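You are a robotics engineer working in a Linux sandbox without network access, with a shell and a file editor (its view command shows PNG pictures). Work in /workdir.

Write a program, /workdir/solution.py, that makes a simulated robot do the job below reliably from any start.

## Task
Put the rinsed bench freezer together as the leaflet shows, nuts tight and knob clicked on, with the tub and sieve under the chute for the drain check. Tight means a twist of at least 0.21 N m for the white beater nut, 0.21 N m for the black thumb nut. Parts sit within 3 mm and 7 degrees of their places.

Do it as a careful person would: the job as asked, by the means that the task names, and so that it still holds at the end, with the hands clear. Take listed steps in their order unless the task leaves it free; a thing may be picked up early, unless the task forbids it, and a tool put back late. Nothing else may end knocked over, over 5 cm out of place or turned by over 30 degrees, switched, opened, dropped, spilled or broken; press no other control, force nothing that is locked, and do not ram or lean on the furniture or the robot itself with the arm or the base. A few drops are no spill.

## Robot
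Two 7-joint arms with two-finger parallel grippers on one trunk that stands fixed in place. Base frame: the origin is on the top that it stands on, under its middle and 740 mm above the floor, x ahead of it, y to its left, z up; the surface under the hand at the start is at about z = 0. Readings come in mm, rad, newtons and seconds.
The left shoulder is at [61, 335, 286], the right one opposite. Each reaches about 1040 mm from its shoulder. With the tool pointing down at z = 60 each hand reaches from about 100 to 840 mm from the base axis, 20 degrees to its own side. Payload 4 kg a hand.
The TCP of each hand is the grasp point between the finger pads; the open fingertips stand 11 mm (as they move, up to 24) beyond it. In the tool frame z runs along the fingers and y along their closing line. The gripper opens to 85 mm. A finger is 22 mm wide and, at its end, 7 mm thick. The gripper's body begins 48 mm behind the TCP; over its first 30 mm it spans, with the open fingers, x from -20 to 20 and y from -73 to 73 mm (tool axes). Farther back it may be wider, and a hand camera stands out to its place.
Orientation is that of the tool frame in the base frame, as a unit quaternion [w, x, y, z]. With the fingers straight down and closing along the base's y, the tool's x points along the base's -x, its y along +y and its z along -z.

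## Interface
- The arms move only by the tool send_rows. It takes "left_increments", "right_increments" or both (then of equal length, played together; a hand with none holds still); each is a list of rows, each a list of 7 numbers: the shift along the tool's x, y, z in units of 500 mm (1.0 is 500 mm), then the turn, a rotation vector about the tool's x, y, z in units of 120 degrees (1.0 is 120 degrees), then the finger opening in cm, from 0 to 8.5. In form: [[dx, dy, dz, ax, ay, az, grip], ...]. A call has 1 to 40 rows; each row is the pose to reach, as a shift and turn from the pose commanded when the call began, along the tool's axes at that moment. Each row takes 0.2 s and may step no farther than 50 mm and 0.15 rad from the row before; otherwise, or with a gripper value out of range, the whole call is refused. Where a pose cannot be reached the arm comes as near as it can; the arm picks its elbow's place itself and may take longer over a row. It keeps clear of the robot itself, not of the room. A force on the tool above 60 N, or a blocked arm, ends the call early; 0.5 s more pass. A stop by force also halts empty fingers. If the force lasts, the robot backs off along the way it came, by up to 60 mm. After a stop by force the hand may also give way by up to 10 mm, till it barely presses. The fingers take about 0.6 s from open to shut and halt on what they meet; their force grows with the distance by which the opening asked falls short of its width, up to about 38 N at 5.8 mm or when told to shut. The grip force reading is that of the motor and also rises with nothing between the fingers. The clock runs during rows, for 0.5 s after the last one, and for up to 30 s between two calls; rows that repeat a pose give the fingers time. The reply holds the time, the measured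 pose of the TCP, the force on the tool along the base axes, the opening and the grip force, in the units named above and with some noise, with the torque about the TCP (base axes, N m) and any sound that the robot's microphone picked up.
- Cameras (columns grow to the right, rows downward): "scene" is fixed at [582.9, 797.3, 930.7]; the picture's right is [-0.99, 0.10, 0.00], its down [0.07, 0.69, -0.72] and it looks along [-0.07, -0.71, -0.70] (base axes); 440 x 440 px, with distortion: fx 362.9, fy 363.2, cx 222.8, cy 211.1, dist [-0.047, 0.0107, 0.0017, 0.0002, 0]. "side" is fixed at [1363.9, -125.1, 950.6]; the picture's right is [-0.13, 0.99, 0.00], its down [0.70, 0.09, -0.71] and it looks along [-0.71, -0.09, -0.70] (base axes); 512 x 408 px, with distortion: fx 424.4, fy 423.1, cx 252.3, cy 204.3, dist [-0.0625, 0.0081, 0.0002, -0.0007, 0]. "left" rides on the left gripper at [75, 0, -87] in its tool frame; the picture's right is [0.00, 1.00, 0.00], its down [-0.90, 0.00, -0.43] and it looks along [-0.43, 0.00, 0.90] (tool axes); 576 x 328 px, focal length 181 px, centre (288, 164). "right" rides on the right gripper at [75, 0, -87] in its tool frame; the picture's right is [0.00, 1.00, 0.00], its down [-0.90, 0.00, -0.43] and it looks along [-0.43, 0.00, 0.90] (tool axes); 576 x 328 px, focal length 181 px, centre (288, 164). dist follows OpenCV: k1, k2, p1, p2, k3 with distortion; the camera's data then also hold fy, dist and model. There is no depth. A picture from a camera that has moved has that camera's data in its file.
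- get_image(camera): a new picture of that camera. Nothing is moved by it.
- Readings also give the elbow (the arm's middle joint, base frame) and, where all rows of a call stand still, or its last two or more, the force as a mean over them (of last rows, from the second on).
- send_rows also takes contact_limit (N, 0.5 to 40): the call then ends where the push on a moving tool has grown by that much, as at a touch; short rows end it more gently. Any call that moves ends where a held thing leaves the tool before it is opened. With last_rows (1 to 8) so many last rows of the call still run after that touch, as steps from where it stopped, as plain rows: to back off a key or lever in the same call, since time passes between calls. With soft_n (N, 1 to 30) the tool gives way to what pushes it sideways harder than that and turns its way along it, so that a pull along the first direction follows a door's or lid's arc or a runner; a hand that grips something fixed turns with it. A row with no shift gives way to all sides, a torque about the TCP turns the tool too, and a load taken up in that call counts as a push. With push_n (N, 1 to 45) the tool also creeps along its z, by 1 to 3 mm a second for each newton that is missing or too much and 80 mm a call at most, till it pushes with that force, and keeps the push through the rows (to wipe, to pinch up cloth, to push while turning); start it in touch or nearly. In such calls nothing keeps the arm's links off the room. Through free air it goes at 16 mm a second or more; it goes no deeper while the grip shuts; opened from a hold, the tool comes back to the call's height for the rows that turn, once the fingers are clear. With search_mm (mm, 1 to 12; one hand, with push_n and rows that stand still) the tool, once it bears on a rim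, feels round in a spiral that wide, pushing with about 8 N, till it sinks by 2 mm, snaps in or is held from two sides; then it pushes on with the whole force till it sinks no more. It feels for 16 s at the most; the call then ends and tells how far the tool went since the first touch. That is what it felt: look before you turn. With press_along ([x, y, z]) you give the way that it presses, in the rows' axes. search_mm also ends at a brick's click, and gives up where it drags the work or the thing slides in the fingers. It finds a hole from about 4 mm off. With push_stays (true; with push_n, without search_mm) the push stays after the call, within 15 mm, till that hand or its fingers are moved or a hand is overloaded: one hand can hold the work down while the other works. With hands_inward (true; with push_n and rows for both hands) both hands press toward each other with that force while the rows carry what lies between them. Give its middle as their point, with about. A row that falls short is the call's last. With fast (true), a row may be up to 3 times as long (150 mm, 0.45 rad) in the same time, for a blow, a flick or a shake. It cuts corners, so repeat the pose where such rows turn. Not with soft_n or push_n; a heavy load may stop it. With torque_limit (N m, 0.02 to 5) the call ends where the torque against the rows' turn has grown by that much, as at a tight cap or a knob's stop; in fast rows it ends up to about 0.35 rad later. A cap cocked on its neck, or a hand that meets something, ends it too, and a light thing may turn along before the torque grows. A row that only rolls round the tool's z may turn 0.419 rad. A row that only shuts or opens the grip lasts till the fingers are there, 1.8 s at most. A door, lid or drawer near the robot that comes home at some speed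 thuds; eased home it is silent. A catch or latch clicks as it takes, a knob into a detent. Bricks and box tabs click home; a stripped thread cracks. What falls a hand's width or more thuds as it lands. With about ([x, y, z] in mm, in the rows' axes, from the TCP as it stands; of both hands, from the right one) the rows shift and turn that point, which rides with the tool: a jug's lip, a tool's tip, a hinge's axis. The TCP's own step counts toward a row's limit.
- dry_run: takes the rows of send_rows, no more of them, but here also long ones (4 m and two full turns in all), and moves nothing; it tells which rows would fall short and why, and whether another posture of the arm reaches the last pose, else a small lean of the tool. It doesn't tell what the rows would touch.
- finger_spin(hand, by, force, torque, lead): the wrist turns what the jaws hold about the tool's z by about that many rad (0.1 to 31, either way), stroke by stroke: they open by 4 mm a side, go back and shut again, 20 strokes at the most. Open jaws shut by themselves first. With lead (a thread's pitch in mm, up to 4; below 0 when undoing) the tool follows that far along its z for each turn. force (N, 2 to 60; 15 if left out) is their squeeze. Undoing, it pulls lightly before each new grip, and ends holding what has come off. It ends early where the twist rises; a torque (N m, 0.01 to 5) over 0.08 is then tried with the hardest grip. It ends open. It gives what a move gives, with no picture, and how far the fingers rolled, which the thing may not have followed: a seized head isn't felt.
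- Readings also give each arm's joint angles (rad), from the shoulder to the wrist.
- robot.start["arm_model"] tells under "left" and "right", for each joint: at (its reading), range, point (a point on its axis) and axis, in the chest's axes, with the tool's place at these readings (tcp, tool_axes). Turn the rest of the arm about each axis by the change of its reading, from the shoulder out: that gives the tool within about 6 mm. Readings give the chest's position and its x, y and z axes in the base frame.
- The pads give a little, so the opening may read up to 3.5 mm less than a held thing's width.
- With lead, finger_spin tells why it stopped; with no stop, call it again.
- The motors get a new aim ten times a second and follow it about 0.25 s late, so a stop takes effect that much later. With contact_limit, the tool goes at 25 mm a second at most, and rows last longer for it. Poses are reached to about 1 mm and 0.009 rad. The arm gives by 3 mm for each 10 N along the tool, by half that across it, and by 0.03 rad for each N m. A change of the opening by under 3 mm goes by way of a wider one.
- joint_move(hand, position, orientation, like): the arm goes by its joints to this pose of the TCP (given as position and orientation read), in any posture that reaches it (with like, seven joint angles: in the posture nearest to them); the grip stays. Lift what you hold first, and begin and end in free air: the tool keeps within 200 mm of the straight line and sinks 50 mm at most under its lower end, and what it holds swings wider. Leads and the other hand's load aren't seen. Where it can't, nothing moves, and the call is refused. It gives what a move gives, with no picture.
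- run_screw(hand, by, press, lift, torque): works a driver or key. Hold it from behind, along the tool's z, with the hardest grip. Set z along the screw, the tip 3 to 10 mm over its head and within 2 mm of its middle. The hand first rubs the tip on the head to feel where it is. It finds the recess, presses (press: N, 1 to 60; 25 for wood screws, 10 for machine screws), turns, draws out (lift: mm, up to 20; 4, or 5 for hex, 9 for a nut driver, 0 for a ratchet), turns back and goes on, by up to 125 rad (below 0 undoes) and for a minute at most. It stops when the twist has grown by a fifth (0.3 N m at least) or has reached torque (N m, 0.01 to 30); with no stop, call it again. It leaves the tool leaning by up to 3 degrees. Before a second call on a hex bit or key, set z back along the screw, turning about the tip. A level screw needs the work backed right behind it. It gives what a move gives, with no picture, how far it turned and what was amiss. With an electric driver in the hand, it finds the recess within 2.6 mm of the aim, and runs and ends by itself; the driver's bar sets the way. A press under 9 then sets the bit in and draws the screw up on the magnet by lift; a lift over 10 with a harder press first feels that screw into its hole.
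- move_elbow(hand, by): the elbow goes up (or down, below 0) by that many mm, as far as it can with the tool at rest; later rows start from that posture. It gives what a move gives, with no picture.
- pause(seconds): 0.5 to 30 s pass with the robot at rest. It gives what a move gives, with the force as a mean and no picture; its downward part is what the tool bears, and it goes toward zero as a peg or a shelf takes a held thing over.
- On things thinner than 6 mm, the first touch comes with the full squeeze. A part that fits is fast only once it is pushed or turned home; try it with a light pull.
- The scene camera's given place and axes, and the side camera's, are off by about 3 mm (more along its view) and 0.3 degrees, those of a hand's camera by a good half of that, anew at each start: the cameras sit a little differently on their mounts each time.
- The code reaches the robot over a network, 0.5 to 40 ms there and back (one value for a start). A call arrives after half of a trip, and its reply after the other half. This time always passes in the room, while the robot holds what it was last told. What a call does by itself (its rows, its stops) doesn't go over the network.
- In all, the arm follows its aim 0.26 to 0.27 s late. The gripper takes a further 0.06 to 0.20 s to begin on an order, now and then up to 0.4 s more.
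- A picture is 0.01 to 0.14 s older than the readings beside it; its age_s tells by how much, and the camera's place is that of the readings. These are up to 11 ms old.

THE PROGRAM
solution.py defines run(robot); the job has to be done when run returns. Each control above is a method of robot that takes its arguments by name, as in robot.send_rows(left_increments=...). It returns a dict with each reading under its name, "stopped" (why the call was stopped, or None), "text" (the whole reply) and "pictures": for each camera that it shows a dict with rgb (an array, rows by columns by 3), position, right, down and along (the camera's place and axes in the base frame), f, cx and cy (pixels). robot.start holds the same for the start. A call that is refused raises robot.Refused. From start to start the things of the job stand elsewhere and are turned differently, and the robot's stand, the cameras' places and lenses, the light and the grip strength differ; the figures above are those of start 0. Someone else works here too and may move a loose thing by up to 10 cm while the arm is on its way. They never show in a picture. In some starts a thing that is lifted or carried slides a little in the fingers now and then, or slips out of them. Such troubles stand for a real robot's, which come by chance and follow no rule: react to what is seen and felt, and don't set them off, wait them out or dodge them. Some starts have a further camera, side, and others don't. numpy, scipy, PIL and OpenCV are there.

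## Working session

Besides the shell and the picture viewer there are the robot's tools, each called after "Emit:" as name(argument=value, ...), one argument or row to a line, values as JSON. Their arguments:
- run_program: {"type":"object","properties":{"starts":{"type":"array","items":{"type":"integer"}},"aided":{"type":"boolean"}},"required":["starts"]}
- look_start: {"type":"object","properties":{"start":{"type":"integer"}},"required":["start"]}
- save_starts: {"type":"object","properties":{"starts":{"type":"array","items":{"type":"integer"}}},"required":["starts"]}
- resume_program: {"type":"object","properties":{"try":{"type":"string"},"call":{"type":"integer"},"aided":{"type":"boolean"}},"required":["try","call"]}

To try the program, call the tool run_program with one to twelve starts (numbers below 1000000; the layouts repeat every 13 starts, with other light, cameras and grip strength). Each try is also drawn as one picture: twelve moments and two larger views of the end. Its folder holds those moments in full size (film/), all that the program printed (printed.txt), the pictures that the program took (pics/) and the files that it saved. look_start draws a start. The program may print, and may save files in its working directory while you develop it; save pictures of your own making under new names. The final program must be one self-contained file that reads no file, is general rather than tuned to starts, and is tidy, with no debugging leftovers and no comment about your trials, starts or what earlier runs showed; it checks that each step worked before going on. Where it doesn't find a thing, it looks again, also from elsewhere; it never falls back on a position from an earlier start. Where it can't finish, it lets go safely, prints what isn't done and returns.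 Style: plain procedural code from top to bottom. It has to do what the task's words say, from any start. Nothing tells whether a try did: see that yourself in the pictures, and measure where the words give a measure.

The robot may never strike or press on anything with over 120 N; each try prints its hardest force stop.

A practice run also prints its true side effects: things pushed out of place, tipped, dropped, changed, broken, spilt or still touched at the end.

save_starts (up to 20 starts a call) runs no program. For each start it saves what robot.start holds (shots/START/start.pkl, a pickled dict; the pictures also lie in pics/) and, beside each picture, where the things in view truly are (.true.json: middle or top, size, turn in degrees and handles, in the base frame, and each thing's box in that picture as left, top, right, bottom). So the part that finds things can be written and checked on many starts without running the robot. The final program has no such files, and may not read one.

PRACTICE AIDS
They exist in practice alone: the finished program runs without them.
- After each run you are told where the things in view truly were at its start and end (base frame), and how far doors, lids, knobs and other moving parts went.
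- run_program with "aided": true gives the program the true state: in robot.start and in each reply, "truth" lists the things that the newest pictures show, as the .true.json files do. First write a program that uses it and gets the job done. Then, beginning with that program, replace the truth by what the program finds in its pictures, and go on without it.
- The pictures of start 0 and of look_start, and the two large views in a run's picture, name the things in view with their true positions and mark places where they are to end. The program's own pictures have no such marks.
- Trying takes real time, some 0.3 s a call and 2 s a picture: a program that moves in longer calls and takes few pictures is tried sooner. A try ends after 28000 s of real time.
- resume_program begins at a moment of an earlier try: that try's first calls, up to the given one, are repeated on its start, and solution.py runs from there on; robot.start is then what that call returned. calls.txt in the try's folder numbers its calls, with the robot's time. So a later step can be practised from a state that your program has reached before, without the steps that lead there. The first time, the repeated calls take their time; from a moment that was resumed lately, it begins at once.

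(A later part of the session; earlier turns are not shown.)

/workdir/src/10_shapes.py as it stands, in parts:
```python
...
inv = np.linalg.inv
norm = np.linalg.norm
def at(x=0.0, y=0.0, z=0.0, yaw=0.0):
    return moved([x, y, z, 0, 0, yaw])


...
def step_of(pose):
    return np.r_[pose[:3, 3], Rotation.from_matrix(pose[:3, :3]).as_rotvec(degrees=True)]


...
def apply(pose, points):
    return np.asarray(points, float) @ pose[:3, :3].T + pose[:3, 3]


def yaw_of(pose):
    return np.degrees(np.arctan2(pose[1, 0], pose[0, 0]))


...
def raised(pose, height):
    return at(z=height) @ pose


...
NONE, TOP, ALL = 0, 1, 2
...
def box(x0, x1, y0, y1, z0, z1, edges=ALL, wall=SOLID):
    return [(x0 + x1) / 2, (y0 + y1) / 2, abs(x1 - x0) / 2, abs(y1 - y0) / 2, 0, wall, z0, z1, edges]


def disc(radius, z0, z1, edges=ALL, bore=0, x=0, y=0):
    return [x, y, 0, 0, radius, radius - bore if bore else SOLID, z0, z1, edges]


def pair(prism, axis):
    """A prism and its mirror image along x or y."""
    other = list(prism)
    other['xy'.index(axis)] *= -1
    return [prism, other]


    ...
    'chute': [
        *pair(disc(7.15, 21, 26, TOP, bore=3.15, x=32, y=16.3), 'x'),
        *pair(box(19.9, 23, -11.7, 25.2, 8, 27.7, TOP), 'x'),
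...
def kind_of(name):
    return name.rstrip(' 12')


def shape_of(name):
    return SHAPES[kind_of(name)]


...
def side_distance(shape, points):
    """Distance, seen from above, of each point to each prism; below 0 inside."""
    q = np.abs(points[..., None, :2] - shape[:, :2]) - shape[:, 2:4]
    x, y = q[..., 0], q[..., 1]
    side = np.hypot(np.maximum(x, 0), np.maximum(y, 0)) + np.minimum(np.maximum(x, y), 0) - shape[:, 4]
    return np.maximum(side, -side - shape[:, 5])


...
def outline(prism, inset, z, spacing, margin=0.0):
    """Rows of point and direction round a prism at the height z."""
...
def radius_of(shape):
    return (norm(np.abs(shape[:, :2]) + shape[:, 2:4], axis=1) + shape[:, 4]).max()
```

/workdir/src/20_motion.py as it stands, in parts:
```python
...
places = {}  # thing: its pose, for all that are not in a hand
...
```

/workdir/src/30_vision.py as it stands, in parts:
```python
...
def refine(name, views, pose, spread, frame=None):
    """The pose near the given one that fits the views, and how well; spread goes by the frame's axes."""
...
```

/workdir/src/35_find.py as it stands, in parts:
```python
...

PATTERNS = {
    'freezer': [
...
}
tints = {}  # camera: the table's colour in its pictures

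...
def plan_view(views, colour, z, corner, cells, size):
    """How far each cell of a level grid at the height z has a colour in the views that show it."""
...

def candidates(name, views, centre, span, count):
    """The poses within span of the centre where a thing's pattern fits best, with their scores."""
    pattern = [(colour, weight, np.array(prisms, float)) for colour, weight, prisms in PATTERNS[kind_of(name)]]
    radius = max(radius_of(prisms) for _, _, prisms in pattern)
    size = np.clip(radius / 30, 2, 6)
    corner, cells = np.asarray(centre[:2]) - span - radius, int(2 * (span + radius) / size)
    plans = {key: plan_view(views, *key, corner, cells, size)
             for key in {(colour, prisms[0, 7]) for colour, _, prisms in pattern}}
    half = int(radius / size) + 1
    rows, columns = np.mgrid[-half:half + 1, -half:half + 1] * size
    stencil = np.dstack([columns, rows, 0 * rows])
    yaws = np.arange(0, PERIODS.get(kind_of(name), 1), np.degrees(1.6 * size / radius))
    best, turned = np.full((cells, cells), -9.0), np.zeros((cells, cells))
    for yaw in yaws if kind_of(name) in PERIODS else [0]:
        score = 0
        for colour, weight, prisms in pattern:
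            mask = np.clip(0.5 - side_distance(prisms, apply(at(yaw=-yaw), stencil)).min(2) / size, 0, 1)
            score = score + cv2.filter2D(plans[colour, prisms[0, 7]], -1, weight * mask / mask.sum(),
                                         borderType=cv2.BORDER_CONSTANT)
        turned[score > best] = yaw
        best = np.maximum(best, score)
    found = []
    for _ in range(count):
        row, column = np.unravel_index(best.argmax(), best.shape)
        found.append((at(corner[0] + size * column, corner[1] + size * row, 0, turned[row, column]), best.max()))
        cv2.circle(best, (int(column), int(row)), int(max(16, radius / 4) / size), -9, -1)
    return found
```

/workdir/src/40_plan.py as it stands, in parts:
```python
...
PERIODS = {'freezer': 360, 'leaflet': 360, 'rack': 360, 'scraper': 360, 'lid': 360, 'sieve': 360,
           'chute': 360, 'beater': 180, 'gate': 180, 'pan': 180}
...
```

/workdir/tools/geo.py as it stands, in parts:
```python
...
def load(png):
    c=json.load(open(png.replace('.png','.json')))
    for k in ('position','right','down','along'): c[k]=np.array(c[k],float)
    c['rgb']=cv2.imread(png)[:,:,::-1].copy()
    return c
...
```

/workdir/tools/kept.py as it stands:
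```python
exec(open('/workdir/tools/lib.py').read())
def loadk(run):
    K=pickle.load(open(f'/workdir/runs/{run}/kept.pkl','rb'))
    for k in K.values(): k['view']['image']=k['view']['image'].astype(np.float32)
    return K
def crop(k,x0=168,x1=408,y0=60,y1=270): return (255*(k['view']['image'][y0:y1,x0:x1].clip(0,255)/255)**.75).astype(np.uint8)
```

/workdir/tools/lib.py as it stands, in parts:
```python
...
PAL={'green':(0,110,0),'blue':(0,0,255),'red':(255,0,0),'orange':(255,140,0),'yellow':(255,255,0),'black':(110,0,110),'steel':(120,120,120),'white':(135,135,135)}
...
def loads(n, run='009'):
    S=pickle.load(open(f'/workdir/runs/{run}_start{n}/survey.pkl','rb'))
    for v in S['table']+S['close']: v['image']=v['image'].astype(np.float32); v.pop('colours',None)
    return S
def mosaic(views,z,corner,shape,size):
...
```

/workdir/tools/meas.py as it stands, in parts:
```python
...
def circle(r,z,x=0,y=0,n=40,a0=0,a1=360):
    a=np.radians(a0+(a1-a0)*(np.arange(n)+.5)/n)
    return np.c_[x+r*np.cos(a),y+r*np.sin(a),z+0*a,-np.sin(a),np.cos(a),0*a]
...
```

View /workdir/view/m.png

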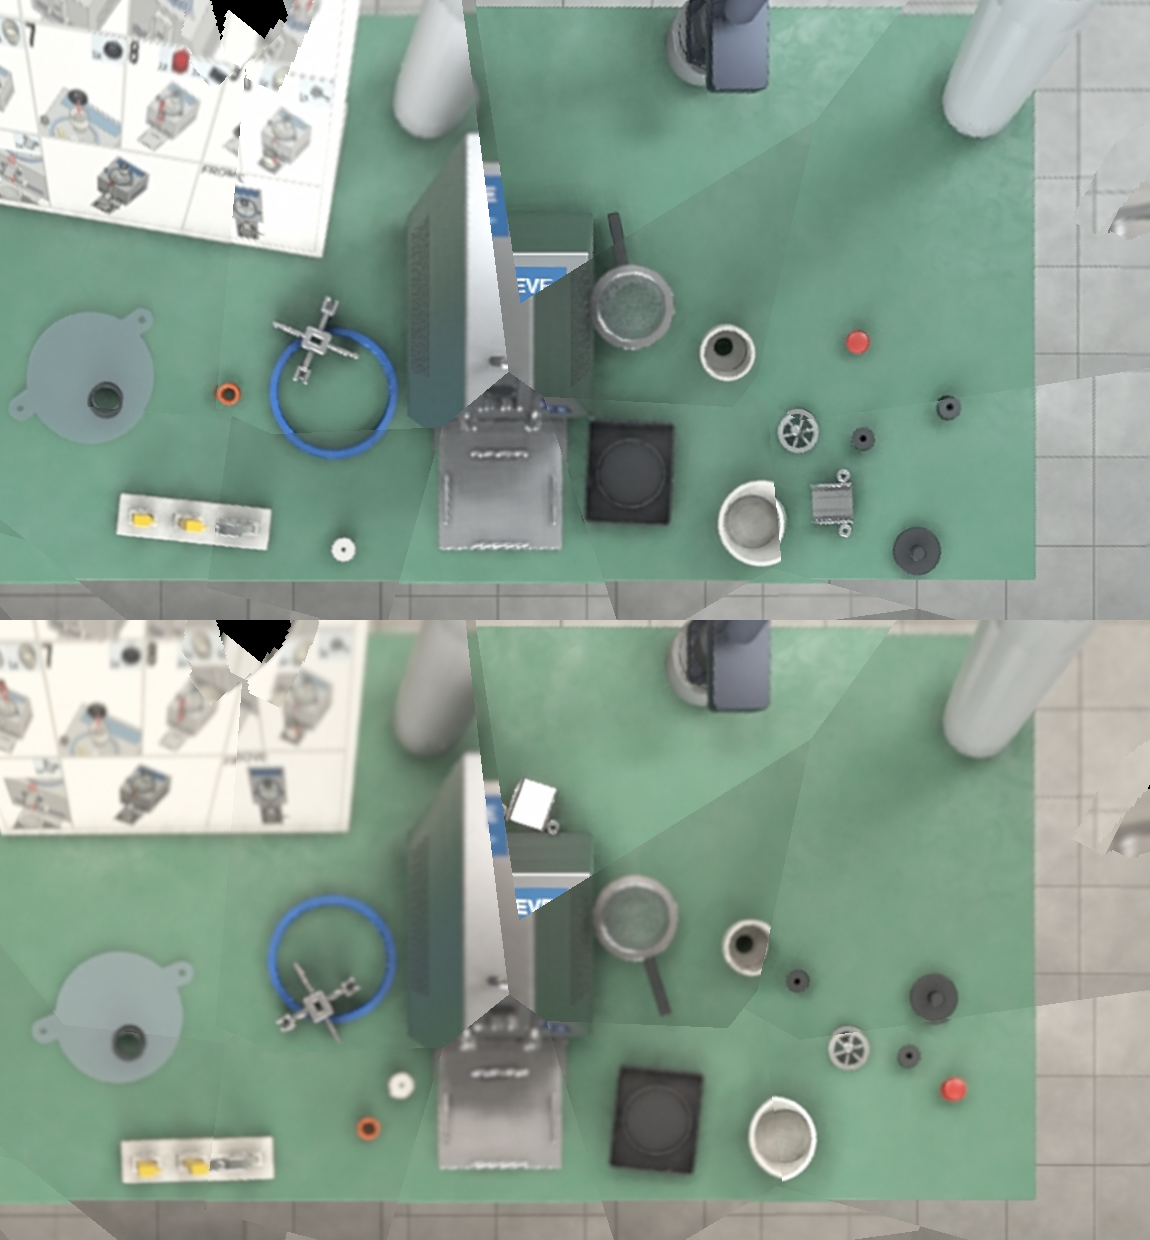

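```bash
cd /workdir; nproc; python3 - <<'E'
import re
s=open('src/35_find.py').read()
a=s.index("PATTERNS = {"); b=s.index("tints = {}")
new='''

def round_pattern(colour, radius, bore, z):
    """A ring or disc of one colour with the green table round it."""
    return [(colour, 1, [disc(radius - 1, 0, z, bore=bore)]), ('green', -1, [disc(radius - 1, 0, z, bore=bore)]),
            ('green', 1, [disc(radius + 11, 0, z, bore=radius + 4)])]


PATTERNS = {
    'freezer': [
        ('blue', 1.5, [box(-136, -96, -92, 92, 0, 168)]),
        ('blue', -1, [box(-88, 90, -106, 106, 0, 168), box(-160, -72, -115, 115, 0, 168, wall=16)]),
        ('green', -2, [box(-145, 90, -106, 106, 0, 168)]),
        ('green', 0.5, [box(-175, 120, -135, 135, 0, 168, wall=20)])],
    'leaflet': [
        ('white', 1, [box(-30, -4, -205, 205, 0, 15)]), ('green', -1, [box(-30, -4, -205, 205, 0, 15)]),
        ('green', 0.7, [box(6, 30, -205, 205, 0, 15)]), ('green', 0.3, pair(box(-30, 0, 222, 245, 0, 15), 'y'))],
    'rack': [
        ('white', 1, [box(-142, 33, -23, 23, 0, 8, wall=10)]), ('green', -1, [box(-142, 33, -23, 23, 0, 8)]),
        ('green', 0.7, [box(-157, 48, -38, 38, 0, 8, wall=9)]),
        ('yellow', 0.6, [box(-73, -61, -5, 5, 0, 66), box(-127, -115, -5, 5, 0, 66)])],
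    'gasket': [('blue', 2, [disc(76, 0, 10, bore=70)]), ('blue', -2, [disc(62, 0, 10), disc(95, 0, 10, bore=84)])],
    'seal': round_pattern('orange', 12.6, 8, 12),
    'beater': [
        ('green', -2.2, [box(-9, 9, -11, 11, 0, 52)]),
        ('green', -1.8, pair(box(36, 48, -6, 6, 0, 40), 'x')), ('green', -1.5, pair(box(-2, 2, 16, 52, 0, 24), 'y')),
        ('green', 2.5, [box(14 * i, 40 * i, 17 * j, 45 * j, 0, 24) for i in (1, -1) for j in (1, -1)])],
    'scraper': [('yellow', 2, [box(-11, 3, -5, 5, 0, 66)]), ('yellow', -2, [box(-24, 16, -18, 18, 0, 66, wall=6)])],
    'white nut': round_pattern('white', 13.7, 4, 18),
    'lid': [
        ('steel', 1, [disc(75, 0, 6)]), ('green', -1, [disc(75, 0, 6)]), ('green', 1, [disc(95, 0, 6, bore=83)]),
        ('green', -0.5, pair(disc(12, 0, 6, x=91, y=-20), 'x')), ('black', 0.3, [disc(20, 0, 24, y=36.6)])],
    'black nut': round_pattern('black', 13.6, 0, 18),
    'hopper': round_pattern('white', 29.2, 24, 58) + [('green', -0.5, [disc(22, 0, 58)])],
    'guard': round_pattern('steel', 25, 19, 5) + [('green', -0.5, [disc(5, 0, 5)])],
    'cover': round_pattern('black', 29.4, 0, 8),
    'gate': [('green', -1, [box(-19, 19, -5, 5, 0, 88)]), ('steel', 2, [box(-19, 19, -5, 5, 0, 88)])],
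    'knob': round_pattern('red', 12.8, 0, 23),
    'pan': [
        ('black', 1, [box(-50, 50, -60, 60, 0, 20)]), ('green', -1, [box(-50, 50, -60, 60, 0, 20, wall=8)]),
        ('green', 1, [box(-64, 64, -74, 74, 0, 20, wall=8)])],
    'tub': round_pattern('white', 46.1, 41, 53) + [('green', -0.5, [disc(38, 0, 53)])],
    'sieve': round_pattern('steel', 48.5, 40, 31) + [
        ('black', 0.5, [box(62, 115, -5, 5, 0, 35)]), ('green', -0.5, [box(62, 115, -5, 5, 0, 35)])],
    'chute': [
        ('steel', 0.5, [box(-21, 21, -22, 22, 0, 15)]), ('green', -1, [box(-21, 21, -22, 22, 0, 15)]),
        ('green', -1, pair(disc(6.5, 0, 26, x=32, y=16.3), 'x')),
        ('green', 1.5, [*pair(box(28, 38, -24, 3, 0, 15), 'x'), *pair(box(-30, 30, 30, 38, 0, 15), 'y')])],
}
'''
s=s[:a].rstrip('\n')+'\n'+new+s[b:]
open('src/35_find.py','w').write(s)
s=open('src/10_shapes.py').read()
s=s.replace("*pair(disc(7.15, 21, 26, TOP, bore=3.15, x=32, y=16.3), 'x'),","*pair(disc(7.15, 11, 26, bore=3.15, x=32, y=16.3), 'x'),")
open('src/10_shapes.py','w').write(s)
E
cat >> tools/lib.py <<'E'
NAMES = {'shaft seal': 'seal', 'lid gasket': 'gasket', 'small beater': 'beater', 'barrel lid': 'lid', 'feed hopper': 'hopper', 'finger guard': 'guard', 'hopper cover': 'cover', 'outlet gate': 'gate', 'drip pan': 'pan', 'drain tub': 'tub', 'small sieve': 'sieve', 'outlet chute': 'chute', 'white beater nut': 'white nut', 'black thumb nut': 'black nut', 'scraper': 'scraper', 'red knob': 'knob'}
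def truth_of(n):
    out={}; seen=set()
    for f in [f for m in range(n%13,33,13) for f in glob.glob(f'/workdir/shots/{m}/pics/*.true.json') if m==n]:
        for t in json.load(open(f))['things']:
            key=(t['name'],tuple(t['centre']))
            k=NAMES.get(t['name'])
            if key in seen: continue
            seen.add(key)
            if k is None: continue
            P = at(*t['centre'][:2], 8 if k in ('scraper', 'gate') else 0, t['yaw'])
            if k == 'sieve': P = P @ at(-34.5)
            if k in ('scraper', 'black nut'): k += ' 2' if k + ' 1' in out else ' 1'
            out[k] = P
    if 'gate' in out: out['rack'] = raised(out['gate'], -8)
    return out
E
cat > /tmp/f.py <<'E'
exec(open('/workdir/tools/lib.py').read())
for n in map(int,sys.argv[1:]):
    S=loads(n); T=truth_of(n); places.clear(); places['freezer']=S['freezer']['right']; tints.clear()
    print('== start',n)
    for name in PATTERNS:
        if name=='freezer': continue
        t=time.time(); C=candidates(name,S['table'],apply(places['freezer'],[0,0,0]),750,4); t=time.time()-t
        tr=[P for k,P in T.items() if kind_of(k)==name]
        def err(P):
            if not tr: return '?'+str(P[:2,3].round())
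            d=min(tr,key=lambda Q:norm(Q[:2,3]-P[:2,3])); e=norm(d[:2,3]-P[:2,3])
            per=PERIODS.get(name); a=(yaw_of(P)-yaw_of(d)+per/2)%per-per/2 if per else 0
            return f'*{e:.0f}/{a:.0f}' if e<15 else '-'
        print(f'{name:10s} {t:.1f}s',' '.join(f'{s:.2f}{err(P)}' for P,s in C))
E
python3 /tmp/f.py 0 3 5
```

```text
2
== start 0
leaflet    2.5s 1.71?[ 578. -558.] 1.65?[-184. -156.] 1.58?[-136. -204.] 1.56?[-232. -108.]
rack       3.4s 1.97*0/1 1.46- 1.24- 1.24-
gasket     0.3s 1.95*1/0 0.20- 0.20- 0.19-
seal       1.1s 1.85*1/0 0.90- 0.86- 0.83-
beater     5.8s 2.26*1/1 1.06- 1.00- 1.00-
scraper    2.7s 1.82*3/-94 1.76*2/4 1.42*14/101 1.18*14/-167
white nut  1.0s 1.59*2/0 1.40- 1.39- 1.36-
lid        5.6s 1.62*2/-0 1.35- 1.28- 1.28-
black nut  1.2s 1.47- 1.46- 1.46- 1.45*3/0
hopper     1.2s 1.58*1/0 1.19- 1.19- 1.19-
guard      1.2s 1.86*1/0 1.51- 1.40- 1.40-
cover      1.2s 1.58*2/0 1.37- 1.36- 1.36-
gate       1.9s 2.00- 2.00- 1.99- 1.99-
knob       1.2s 1.65?[205. 339.] 0.82?[ 23. 185.] 0.79?[135. 219.] 0.73?[ 595. -153.]
pan        2.1s 1.81*3/1 1.14- 1.12- 1.08-
tub        1.3s 1.83*2/0 1.15- 1.14- 1.14-
sieve      5.8s 2.18*3/-105 1.50- 1.42- 1.40-
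chute      10.6s 1.73*1/-1 1.44- 1.39- 1.34-
== start 3
leaflet    2.9s 1.78?[ 229. -665.] 1.63?[355. 391.] 1.62?[289. 391.] 1.62?[421. 391.]
rack       4.1s 2.10*2/2 1.59- 1.31- 1.31-
gasket     0.3s 1.78*1/0 0.22- 0.21- 0.21-
seal       1.2s 1.82*1/0 0.93- 0.92- 0.88-
beater     6.8s 1.73*2/1 1.00- 0.97- 0.93-
scraper    3.0s 1.87*1/2 1.79*1/2 1.37*15/-175 1.33*15/-175
white nut  1.2s 1.91*1/0 1.36- 1.30- 1.27-
lid        6.0s 1.75*1/1 1.41- 1.31- 1.28-
black nut  1.1s 1.58*2/0 1.46- 1.46- 1.45-
hopper     1.3s 1.60*0/0 1.17- 1.16- 1.15-
guard      1.2s 1.93*1/0 1.53- 1.46- 1.43-
cover      1.3s 1.74*1/0 1.38- 1.37- 1.36-
gate       1.8s 2.00- 2.00- 2.00- 2.00-
knob       1.2s 1.66?[360. 178.] 0.84?[ 608. -438.] 0.84?[440. 284.] 0.83?[476. 184.]
pan        2.0s 1.79*2/-1 1.22- 1.12- 1.10-
tub        1.3s 1.76*1/0 1.12- 1.11- 1.11-
sieve      5.8s 2.03*2/-0 1.54- 1.45- 1.42-
chute      11.2s 1.62*1/2 1.41- 1.40- 1.37-
== start 5
leaflet    3.0s 1.91?[ 211. -641.] 1.58?[301. 391.] 1.56?[367. 391.] 1.53?[ 205. -581.]
rack       3.9s 2.11*1/-0 1.57- 1.32- 1.28-
gasket     0.3s 1.77*2/0 0.22- 0.21- 0.21-
seal       1.1s 1.74*1/0 0.91- 0.89- 0.87-
beater     6.5s 1.49*1/0 0.96- 0.89- 0.88-
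scraper    3.2s 1.87*8/-177 1.72*8/177 1.52*9/-0 1.36*9/6
white nut  1.3s 1.88*0/0 1.38- 1.34- 1.33-
lid        5.8s 1.89*2/-2 1.38- 1.33- 1.32-
black nut  1.2s 1.60- 1.51*1/0 1.47- 1.46-
hopper     1.3s 1.65*1/0 1.16- 1.15- 1.14-
guard      1.1s 1.92*1/0 1.51- 1.41- 1.41-
cover      1.2s 1.68*1/0 1.38- 1.37- 1.37-
gate       1.8s 2.00- 2.00- 2.00- 2.00-
knob       1.2s 1.70?[512. 292.] 0.81?[474. 238.] 0.81?[ 508. -370.] 0.78?[384. 106.]
pan        2.2s 1.83*4/-1 1.19- 1.15- 1.12-
tub        1.4s 1.85*1/0 1.15- 1.12- 1.11-
sieve      5.8s 1.98*1/1 1.50- 1.43- 1.41-
chute      11.4s 1.48*2/2 1.43- 1.38- 1.36-
```

```bash
cd /workdir; grep -c "round_pattern" src/35_find.py; cat > /tmp/v.py <<'E'
exec(open('/workdir/tools/lib.py').read())
from PIL import Image
S=loads(0); places['freezer']=S['freezer']['right']
a=mosaic(S['table'],15,(-150,-700),(800,900),1.4)
P={k:plan_view(S['table'],k,15,np.array([-150,-700]),900,1.4).T[:800] for k in PAL}
b=sum(m[...,None]*np.array(PAL[k]) for k,m in P.items()).clip(0,255).astype(np.uint8)
Image.fromarray(np.hstack([a,b])).save('/workdir/view/m.png')
print({k:step_of(v)[[0,1,5]] for k,v in truth_of(0).items()})
E
python3 /tmp/v.py
```

```text
10
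{'seal': array([ 595., -152.,   19.]), 'gasket': array([ 529., -348.,  127.]), 'beater': array([ 655., -246.,  173.]), 'scraper 1': array([ 836., -268.,  143.]), 'scraper 2': array([ 793., -236.,  143.]), 'lid': array([ 717., -470.,   46.]), 'hopper': array([141., -11., 122.]), 'guard': array([200., -75., 169.]), 'cover': array([123., 109.,  36.]), 'gate': array([ 742., -197.,  143.]), 'pan': array([415.,  67., 143.]), 'tub': array([310., 153., 131.]), 'sieve': array([289.04,  -0.63, 139.  ]), 'chute': array([226., 237., 126.]), 'white nut': array([582.,  24.,  52.]), 'black nut 1': array([134., 221.,  70.]), 'rack': array([ 742., -197.,  143.])}
```

View /workdir/view/m.png

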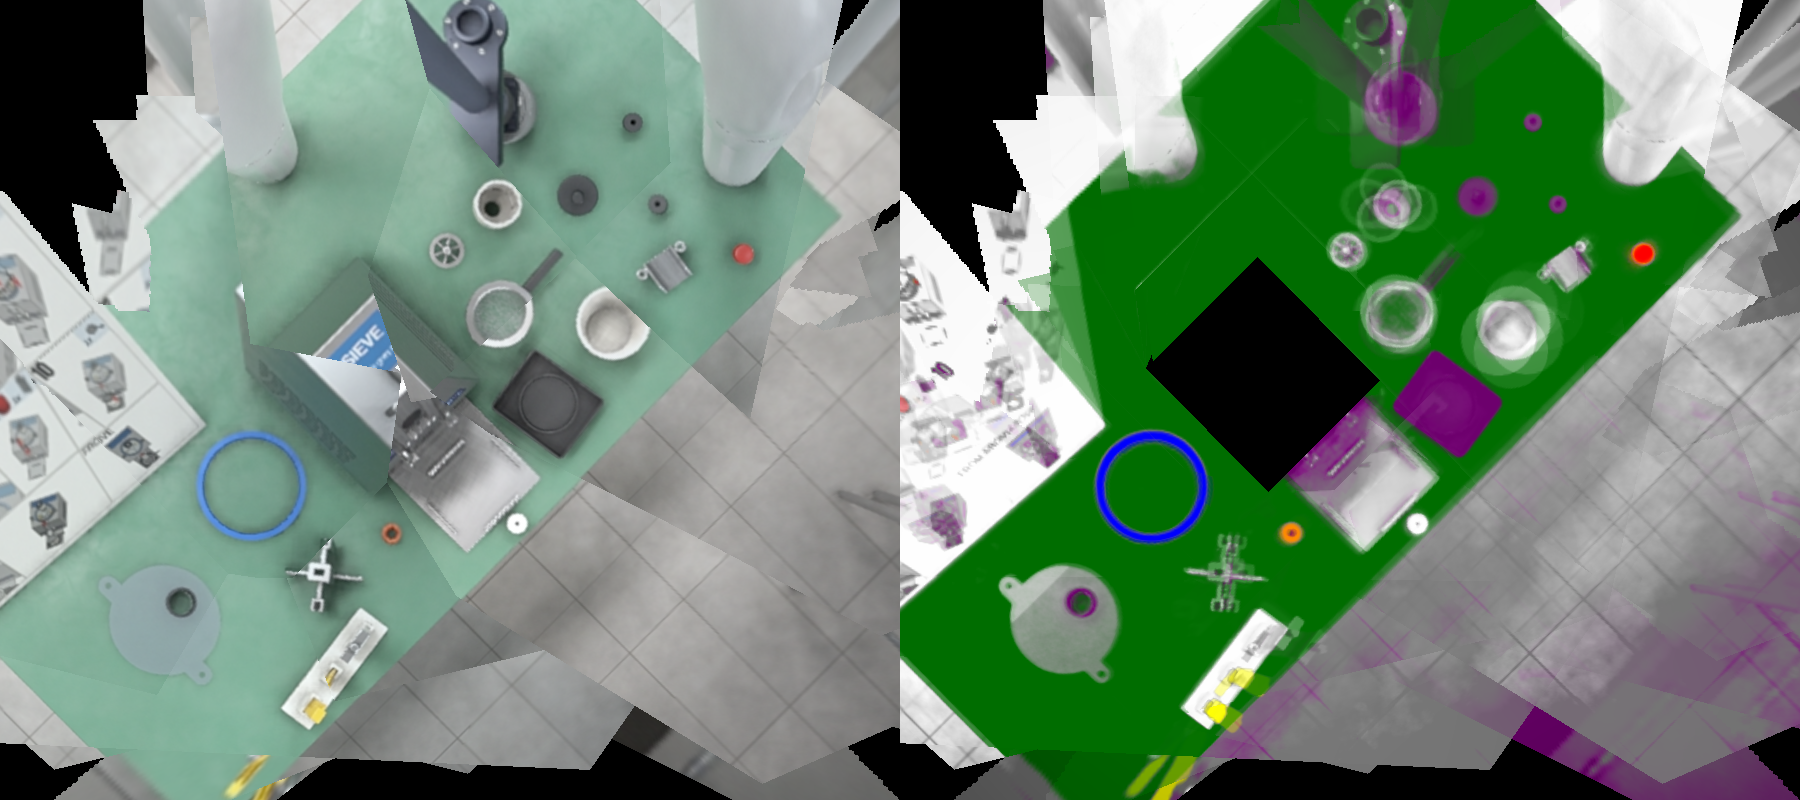

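```bash
cd /workdir; python3 - <<'E'
s=open('src/35_find.py').read()
a=s.index("def candidates(")
new='''def candidates(name, views, centre, span, count):
    """The poses within span of the centre where a thing's pattern fits best, with their scores."""
    pattern = [(colour, weight, np.array(prisms, float)) for colour, weight, prisms in PATTERNS[kind_of(name)]]
    radius = max(radius_of(prisms) for _, _, prisms in pattern)
    size = np.clip(radius / 20, 2.5, 7)
    corner, cells = np.asarray(centre[:2]) - span - radius, int(2 * (span + radius) / size)
    taken = np.zeros((cells, cells), np.uint8)
    for other, pose in places.items():
        if other != name and (other != 'rack' or kind_of(name) not in IN_RACK):
            for prism in shape_of(other):
                rim = apply(pose, outline(prism, 0, prism[7], 6)[:, :3])[:, :2]
                rim = ((rim - corner) / size).round().astype(np.int32)
                cv2.polylines(taken, [rim], True, 1, int(8 / size))
                if other != 'gasket':
                    cv2.fillPoly(taken, [rim], 1)
    plans = {(colour, z): np.where(taken, 0.7 * (colour == 'green'), plan_view(views, colour, z, corner, cells, size))
             for colour, z in {(colour, prisms[0, 7]) for colour, _, prisms in pattern}}
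    half = int(radius / size) + 1
    rows, columns = np.mgrid[-half:half + 1, -half:half + 1] * size
    stencil = np.dstack([columns, rows, 0 * rows])
    yaws = np.arange(0, PERIODS.get(kind_of(name), 1), np.degrees(1.6 * size / radius))
    best, turned = np.full((cells, cells), -9.0), np.zeros((cells, cells))
    for yaw in yaws:
        score = 0
        for colour, weight, prisms in pattern:
            mask = np.clip(0.5 - side_distance(prisms, apply(at(yaw=-yaw), stencil)).min(2) / size, 0, 1)
            score = score + cv2.filter2D(np.float32(plans[colour, prisms[0, 7]]), -1, weight * mask / mask.sum(),
                                         borderType=cv2.BORDER_CONSTANT)
        turned[score > best] = yaw
        best = np.maximum(best, score)
    found = []
    for _ in range(count):
        row, column = np.unravel_index(best.argmax(), best.shape)
        found.append((at(corner[0] + size * column, corner[1] + size * row, 0, turned[row, column]), best.max()))
        cv2.circle(best, (int(column), int(row)), int(max(16, radius / 4) / size), -9, -1)
    return found


def settle(name, views, pose, play):
    """Fits a thing that stands level, and at most play mm from this pose, to its nearest views."""
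    views = sorted(views, key=lambda view: norm(view['pose'][:3, 3] - pose[:3, 3]))[:3]
    turn = min(12, np.degrees(play / radius_of(shape_of(name)))) * (kind_of(name) in PERIODS)
    return refine(name, views, pose, [play, play, 0, 0, 0, turn])


def find(name, views, centre, span):
    """A thing's pose on the table within span of the centre, or None."""
    fits = [settle(name, views, pose, 6) + (score,) for pose, score in candidates(name, views, centre, span, 3)]
    FITS[:] = fits
    pose, quality, score = max(fits, key=lambda fit: fit[1] + fit[2])
    return pose if quality > 0.3 and score > 1.2 else None
FITS = []

'''
s=s[:a]+new
s=s.replace("tints = {}","IN_RACK = {'scraper': (-63.4, -117.4), 'gate': (0,)}  # kind: its slots along the rack\ntints = {}",1)
open('src/35_find.py','w').write(s)
E
cat > /tmp/f.py <<'E'
exec(open('/workdir/tools/lib.py').read())
ORDER=['gasket','pan','rack','lid','tub','knob','seal','cover','sieve','hopper','guard','beater','white nut','black nut 1','black nut 2','chute']
for n in map(int,sys.argv[1:]):
    S=loads(n); T=truth_of(n); places.clear(); places['freezer']=F=S['freezer']['right']; places['stand']=at(); tints.clear()
    print('== start',n); t=time.time()
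    C=candidates('leaflet',S['table'],apply(F,[-140,-400,0]),200,2); places['leaflet']=C[0][0]; print([(step_of(inv(F)@P)[[0,1,5]],round(s,2)) for P,s in C])
    for name in ORDER:
        P=find(name,S['table'],apply(F,[0,0,0]),700)
        if P is not None: places[name]=P
        tr=[P for k,P in T.items() if kind_of(k)==kind_of(name)]
        def err(P):
            if not tr: return '?'
            d=min(tr,key=lambda Q:norm(Q[:2,3]-P[:2,3])); e=norm(d[:2,3]-P[:2,3])
            per=PERIODS.get(name); a=(yaw_of(P)-yaw_of(d)+per/2)%per-per/2 if per else 0
            return f'*{e:.1f}/{a:.0f}' if e<15 else '-'
        print(f'{name[:9]}',' '.join(f'{s:.2f},{q:.2f}{err(P)}' for P,q,s in FITS[:2]),end=' | ')
    print(time.time()-t)
E
python3 /tmp/f.py 0 1 3 4 5 8
```

```text
== start 0
[(array([-143.29, -404.96,   -3.3 ]), np.float64(1.7)), (array([-148.12, -469.31,   -5.9 ]), np.float64(1.4))]
gasket 1.87,0.88*0.8/0 0.20,0.17- | pan 1.78,0.63*0.3/0 1.05,0.24- | rack 1.91,0.75*1.3/-1 1.43,0.57- | lid 1.59,0.63*1.2/0 1.22,0.11- | tub 1.82,0.68*1.0/0 1.15,0.13- | knob 1.63,0.77? 0.82,0.56? | seal 1.84,0.82*0.5/0 0.87,0.47- | cover 1.57,0.90*1.7/0 0.96,0.90*1.7/0 | sieve 1.93,0.72*0.4/1 1.42,0.39- | hopper 1.59,0.73*0.3/0 1.19,0.15- | guard 1.86,0.85*0.4/0 1.34,0.26- | beater 2.18,0.79*0.6/0 1.04,0.00- | white nut 1.60,0.77*1.2/0 1.27,0.16- | black nut 1.45,0.68*1.5/0 1.44,0.66- | black nut 1.44,0.66- 0.95,0.53- | chute 1.72,0.74*1.2/0 1.20,0.09- | 24.541126251220703
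== start 1
[(array([ -96.82, -370.84,   -0.01]), np.float64(1.8)), (array([ -96.81, -307.84,   -0.01]), np.float64(1.42))]
gasket 1.78,0.85*0.3/0 0.20,0.21- | pan 1.82,0.62*1.3/-0 1.24,0.31- | rack 2.04,0.81*0.8/0 1.53,0.76- | lid 1.53,0.60*0.7/0 1.22,0.14- | tub 1.77,0.76*1.4/0 1.21,0.07- | knob 1.70,0.84? 0.88,0.55? | seal 1.83,0.80*1.3/0 0.92,0.45- | cover 1.61,0.94*1.2/0 0.92,0.91*1.1/0 | sieve 2.04,0.75*1.2/1 1.39,0.00- | hopper 1.66,0.76*0.8/0 1.22,0.09- | guard 1.93,0.84*1.1/0 1.31,0.15- | beater 1.77,0.75*1.0/-0 0.87,0.37- | white nut 1.89,0.77*1.1/0 1.25,0.13- | black nut 1.49,0.63*1.1/0 1.28,0.67- | black nut 1.28,0.67- 0.90,0.00- | chute 1.80,0.75*0.5/0 1.19,0.11- | 24.61467742919922
== start 3
[(array([-124.82, -405.81,   -8.96]), np.float64(1.76)), (array([-138.76, -461.83,  -11.56]), np.float64(1.52))]
gasket 1.77,0.81*0.5/0 0.21,0.16- | pan 1.82,0.64*0.3/1 1.15,0.25- | rack 1.97,0.79*0.3/0 1.56,0.58- | lid 1.71,0.69*0.5/0 1.24,0.18- | tub 1.74,0.82*0.5/0 1.19,0.10- | knob 1.64,0.84? 0.83,0.56? | seal 1.80,0.81*0.5/0 0.93,0.57- | cover 1.73,0.93*0.2/0 0.98,0.27*9.5/0 | sieve 1.97,0.79*0.9/-1 1.38,0.11- | hopper 1.59,0.76*0.5/0 1.19,0.13- | guard 1.94,0.90*0.3/0 1.46,0.37- | beater 1.53,0.67*0.5/-0 0.85,0.23- | white nut 1.91,0.74*0.6/0 1.26,0.00- | black nut 1.56,0.68*0.8/0 1.41,0.75- | black nut 1.41,0.75- 0.89,0.00- | chute 1.62,0.79*0.3/0 1.20,0.12- | 23.960360527038574
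== start 4
[(array([-163.08, -404.99,   -5.9 ]), np.float64(1.86)), (array([-158.26, -340.64,   -3.3 ]), np.float64(1.48))]
gasket 1.88,0.88*1.0/0 0.21,0.15- | pan 1.81,0.68*0.3/1 1.11,0.25- | rack 1.99,0.80*2.4/-0 1.50,0.72- | lid 1.83,0.73*1.8/-1 1.19,0.13- | tub 1.77,0.81*0.8/0 1.29,0.19- | knob 1.52,0.75? 0.84,0.60? | seal 1.75,0.82*0.9/0 0.94,0.51- | cover 1.68,0.84*2.2/0 0.96,0.85*2.1/0 | sieve 2.00,0.76*0.9/-0 1.38,0.13- | hopper 1.55,0.87*1.1/0 1.23,0.16- | guard 1.88,0.86*2.1/0 1.30,0.14- | beater 2.23,0.78*1.6/0 1.05,0.00- | white nut 1.89,0.69*1.6/0 1.30,0.19- | black nut 1.68,0.77*2.2/0 1.54,0.74- | black nut 1.54,0.74- 0.90,0.00- | chute 1.78,0.78*1.4/-0 1.22,0.19- | 22.92438507080078
== start 5
[(array([-145.83, -391.83,    0.02]), np.float64(1.92)), (array([-152.85, -335.83,    2.62]), np.float64(1.53))]
gasket 1.75,0.65*1.2/0 0.21,0.11- | pan 1.78,0.39*1.4/0 1.21,0.19- | rack 1.95,0.58*1.5/1 1.50,0.41- | lid 1.87,0.63*0.7/-0 1.23,0.12- | tub 1.84,0.74*0.7/0 1.19,0.07- | knob 1.68,0.79? 0.80,0.53? | seal 1.72,0.56*2.0/0 0.91,0.42- | cover 1.67,0.94*0.5/0 0.99,0.94*0.5/0 | sieve 1.98,0.72*0.6/0 1.40,0.05- | hopper 1.62,0.61*0.8/0 1.20,0.08- | guard 1.88,0.78*0.4/0 1.38,0.27- | beater 1.51,0.48*0.1/0 0.88,0.18- | white nut 1.88,0.58*1.1/0 1.21,0.19- | black nut 1.58,0.58- 1.50,0.67*1.2/0 | black nut 1.58,0.58- 0.90,0.00- | chute 1.67,0.61*0.5/0 1.19,0.09- | 24.920196771621704
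== start 8
[(array([-138.82, -349.83,    5.18]), np.float64(1.87)), (array([-145.8 , -293.83,    7.78]), np.float64(1.49))]
gasket 1.94,0.86*1.0/0 0.21,0.21- | pan 1.63,0.57*1.3/0 1.12,0.27- | rack 2.05,0.75*1.6/-0 1.50,0.49- | lid 1.56,0.61*1.4/0 1.22,0.20- | tub 1.80,0.80*1.0/0 1.17,0.10- | knob 1.73,0.89? 0.83,0.49? | seal 1.80,0.75*1.7/0 0.92,0.53- | cover 1.74,0.89*0.7/0 1.06,0.88*0.7/0 | sieve 2.09,0.72*1.1/0 1.40,0.01- | hopper 1.69,0.78*0.6/0 1.15,0.12- | guard 1.83,0.91*0.9/0 1.32,0.15- | beater 2.17,0.69*0.9/0 0.83,0.39- | white nut 1.91,0.66*1.2/0 1.26,0.18- | black nut 1.61,0.71*0.8/0 1.46,0.74- | black nut 1.46,0.74- 0.80,0.00- | chute 1.83,0.66*1.3/-0 1.20,0.13- | 24.360481023788452
```

```bash
cd /workdir; cat > /tmp/h.py <<'E'
exec(open('/workdir/tools/kept.py').read())
for run in ('011_start7','012_start7','013_start7'):
    K=loadk(run)
    for key in K:
        if not key.endswith(' shut'): continue
        name=key[:-5]; out=[]
        k=K[key]; places.clear(); places.update(k['places']); g=k['held']['right'][1] if 'right' in k['held'] else None
        if g is None: continue
        P,q=refine(name,[k['view']],k['tool']@g,[3,3,0,0,0,4*(kind_of(name) in PERIODS)])
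        d=step_of(inv(k['tool']@g)@P); line=f'{name:11s} shut planar {d[[0,1,5]]} {q:.2f} |'
        base=None
        for st in ('shut','lifted','hover'):
            k=K.get(name+' '+st)
            if k is None: continue
            places.clear(); places.update(k['places']); fr=k['tool']@at(z=15)
            new,q=refine(name,[k['view']],k['tool']@g,[5,0.7,5,1,8,1],fr)
            d=step_of(inv(fr)@new@inv(g)@at(z=15))
            if base is None: base=d; line+=f' base {d[[0,2,4]].round(1)} {q:.2f}'
            else: line+=f' {st[0]} {(d-base)[[0,1,2,4]].round(1)} {q:.2f}'
        print(line)
E
python3 /tmp/h.py
```

```text
gasket      shut planar [ 0.48  0.83 -0.  ] 0.54 | base [ 0.9  0.2 -0.5] 0.66 l [0.2 0.2 0.2 0.1] 0.70 h [-0.1  0.3  1.6  0.4] 0.69
seal        shut planar [-0.85 -0.51  0.  ] 0.73 | base [-0.3 -0.9 -1.8] 0.75 l [-0.4  0.1  0.8 -1.2] 0.73 h [-0.2  0.  -0.6 -1.1] 0.67
beater      shut planar [ 0.02 -0.21  0.08] 0.71 | base [-0.3  0.5 -0.5] 0.72 l [-0.2 -0.2  0.2 -0.2] 0.72 h [-0.7  0.4 -1.6  1.4] 0.73
scraper 1   shut planar [-1.16  0.55 -0.24] 0.58 | base [-1.7  2.1 -5. ] 0.73 l [-0.4  0.3  0.9  2.8] 0.66 h [ 0.2  0.1 -0.1  6.8] 0.78
scraper 2   shut planar [ 0.36 -0.99  0.14] 0.70 | base [-2.8  3.5 -0.2] 0.90 l [-0.1  0.3 -0.  -0.6] 0.89 h [ 4.7  0.9 -6.3  7. ] 0.70
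white nut   shut planar [ 0.02  0.14 -0.  ] 0.57 | base [-6.   6.7 -3.6] 0.77 l [-0.6  0.   0.5 -0.1] 0.81 h [ 4.7  0.9 -6.1  6.2] 0.71
lid         shut planar [1.06 0.64 0.05] 0.48 | base [-0.5  2.7  0.4] 0.49 l [-0.4  0.4  0.   0.1] 0.58 h [-0.3 -0.4 -3.  -0.6] 0.54
gasket      shut planar [ 0.98  0.69 -0.  ] 0.52 | base [ 0.8  0.8 -0.6] 0.65 l [-0.1  0.1 -0.6  0.1] 0.65 h [-0.8 -0.1  0.4  0.6] 0.67
lid         shut planar [ 0.36 -0.42  0.07] 0.44 | base [ 0.3 -0.5  0. ] 0.61 l [-0.3  0.2  0.   0. ] 0.64 h [-0.4  0.4 -0.1 -0.1] 0.54
hopper      shut planar [ 0.2  -0.73 -0.  ] 0.51 | base [-1.4  1.1 -1.5] 0.53 l [ 1.1  0.3 -0.5 -0.2] 0.57 h [ 2.9 -0.3 -2.3  2.6] 0.56
guard       shut planar [-0.15 -0.48 -0.  ] 0.89 | base [ 0.  -0.3 -0.1] 0.90 l [ 1.3 -0.  -1.  -0.4] 0.66 h [-0.  -0.1  0.7  0.2] 0.75
cover       shut planar [-0.39 -0.81  0.  ] 0.76 | base [-1.5  2.1 -0.9] 0.80 l [ 0.2 -0.3 -0.2  0.3] 0.79 h [ 2.1  0.4 -0.9 -1.2] 0.74
gate        shut planar [0.6  0.51 0.78] 0.75 | base [-0.9  1.8  0.2] 0.81 l [-0.2  0.3  0.4 -0.1] 0.84 h [ 0.9  1.  -2.4  1.2] 0.77
knob        shut planar [ 0.41 -2.1   0.  ] 0.44 | base [-2.3  4.1  2.7] 0.71 l [ 0.3 -0.2 -0.1  0.1] 0.74 h [ 0.6 -0.3 -1.4  0.9] 0.64
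pan         shut planar [-0.25 -0.82 -0.15] 0.58 | base [-0.1  0.7  0.1] 0.64 l [ 0.   0.5  0.7 -0.3] 0.70 h [ 1.   0.2 -0.3  0. ] 0.68
tub         shut planar [ 1.06 -0.97 -0.  ] 0.86 | base [-1.2  0.8 -0.6] 0.85 l [-0.2 -0.3  3.1 -0.6] 0.80 h [ 0.  -0.6  3.  -0.1] 0.71
sieve       shut planar [ 1.07 -0.07 -0.65] 0.86 | base [ 0.   2.2 -3.6] 0.90 l [ 0.9  0.3 -2.8  2.3] 0.82 h [-0.5 -0.8  1.8 -6.2] 0.72
chute       shut planar [-0.56  0.3   1.22] 0.69 | base [ 1.5 -0.8 -2. ] 0.71 l [-1.1 -0.3  0.7  1.8] 0.81 h [ 1.2 -0.   3.1 -5. ] 0.54
```

```bash
cd /workdir; ls runs/013_start7/pics | head -12; ls runs/013_start7/pics | wc -l; head -c 600 runs/013_start7/calls.txt; echo; sed -n 238,246p runs/013_start7/calls.txt | cut -c1-400; cat /tmp/plan.py; df -h /workdir | tail -1; grep -n "push" runs/013_start7/printed.txt | cut -c1-400
```

```text
000_left.json
000_left.png
000_right.json
000_right.png
000_scene.json
000_scene.png
000_side.json
000_side.png
004_right.json
004_right.png
008_left.json
008_left.png
238
1 7.3 s joint_move
2 8.3 s pause
3 8.3 s get_image
4 16.1 s joint_move
5 17.1 s pause
6 17.1 s get_image
7 21.6 s send_rows
8 22.6 s pause
9 22.6 s get_image
10 24.9 s send_rows
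11 25.9 s pause
12 25.9 s get_image
13 28.4 s send_rows
14 29.4 s pause
15 29.4 s get_image
16 31.2 s send_rows
17 32.2 s pause
18 32.2 s get_image
19 34.8 s send_rows
20 35.8 s pause
21 35.8 s get_image
22 38.7 s send_rows
23 39.7 s pause
24 39.7 s get_image
25 42.5 s send_rows
26 43.5 s pause
27 43.5 s get_image
28 48.2 s send_rows
29 49.2 s pause
30 49.2 s get_image
31 52.6 s send_rows
32 53.6 s pause
33 53.6 s get_
238 276.6 s get_image
239 277.9 s send_rows
240 278.9 s pause
241 278.9 s get_image
242 280.1 s send_rows
243 281.0 s send_rows
244 282.0 s pause
245 282.0 s get_image
246 284.5 s send_rows
exec(open('tools/lib.py').read());exec(open('dev_head.py').read());exec(open('ex7.py').read())
for s in map(int,sys.argv[1:]):
    d=pickle.load(open(f'shots/{s}/start.pkl','rb'));job.update(d);places.clear()
    T={}
    for f in glob.glob(f'shots/{s}/pics/*.true.json'):
        for t in json.load(open(f))['things']: T[t['name'],t['centre'][0]]=t
    places.update(true_places(T.values()));places['stand']=at()
    F={0:at(393,-173.5,0,45),4:at(357.5,-138.8,0,45)}.get(s,at(355.6,-250));places['freezer']=F;places['leaflet']=F@at(-130,-400)
    out=[]
    for name,(goal,entry) in GOALS.items():
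        if name in places:
            t=time.time();p=plan_transfer(name,places[name],{h:[F@goal] for h in HANDS},entry+8-goal[2,3])
            out.append(f'{name}:'+('NONE' if p is None else f'{p[0][0]} {tilt_of(p[1]@DOWN):.0f} {roll_of(p[0],p[2]@p[1]):.0f}/{roll_of(p[0],p[4]@p[1]):.0f} {p[3]:.0f}')+(f' ({time.time()-t:.0f}s)' if time.time()-t>1.5 else ''))
        places[name]=F@goal
    print(s,' | '.join(out),flush=True)
/dev/vda        252G  2.7G   79G   4% /
87:[276]   push right joints allow a turn about the tool's z of: [5.585, -2.793] [0.95 0.3 ] 178.1 0.4 F [-4.9, -0.5, 20.1] [0.06, 0.14, 0.01] w 27.3
```

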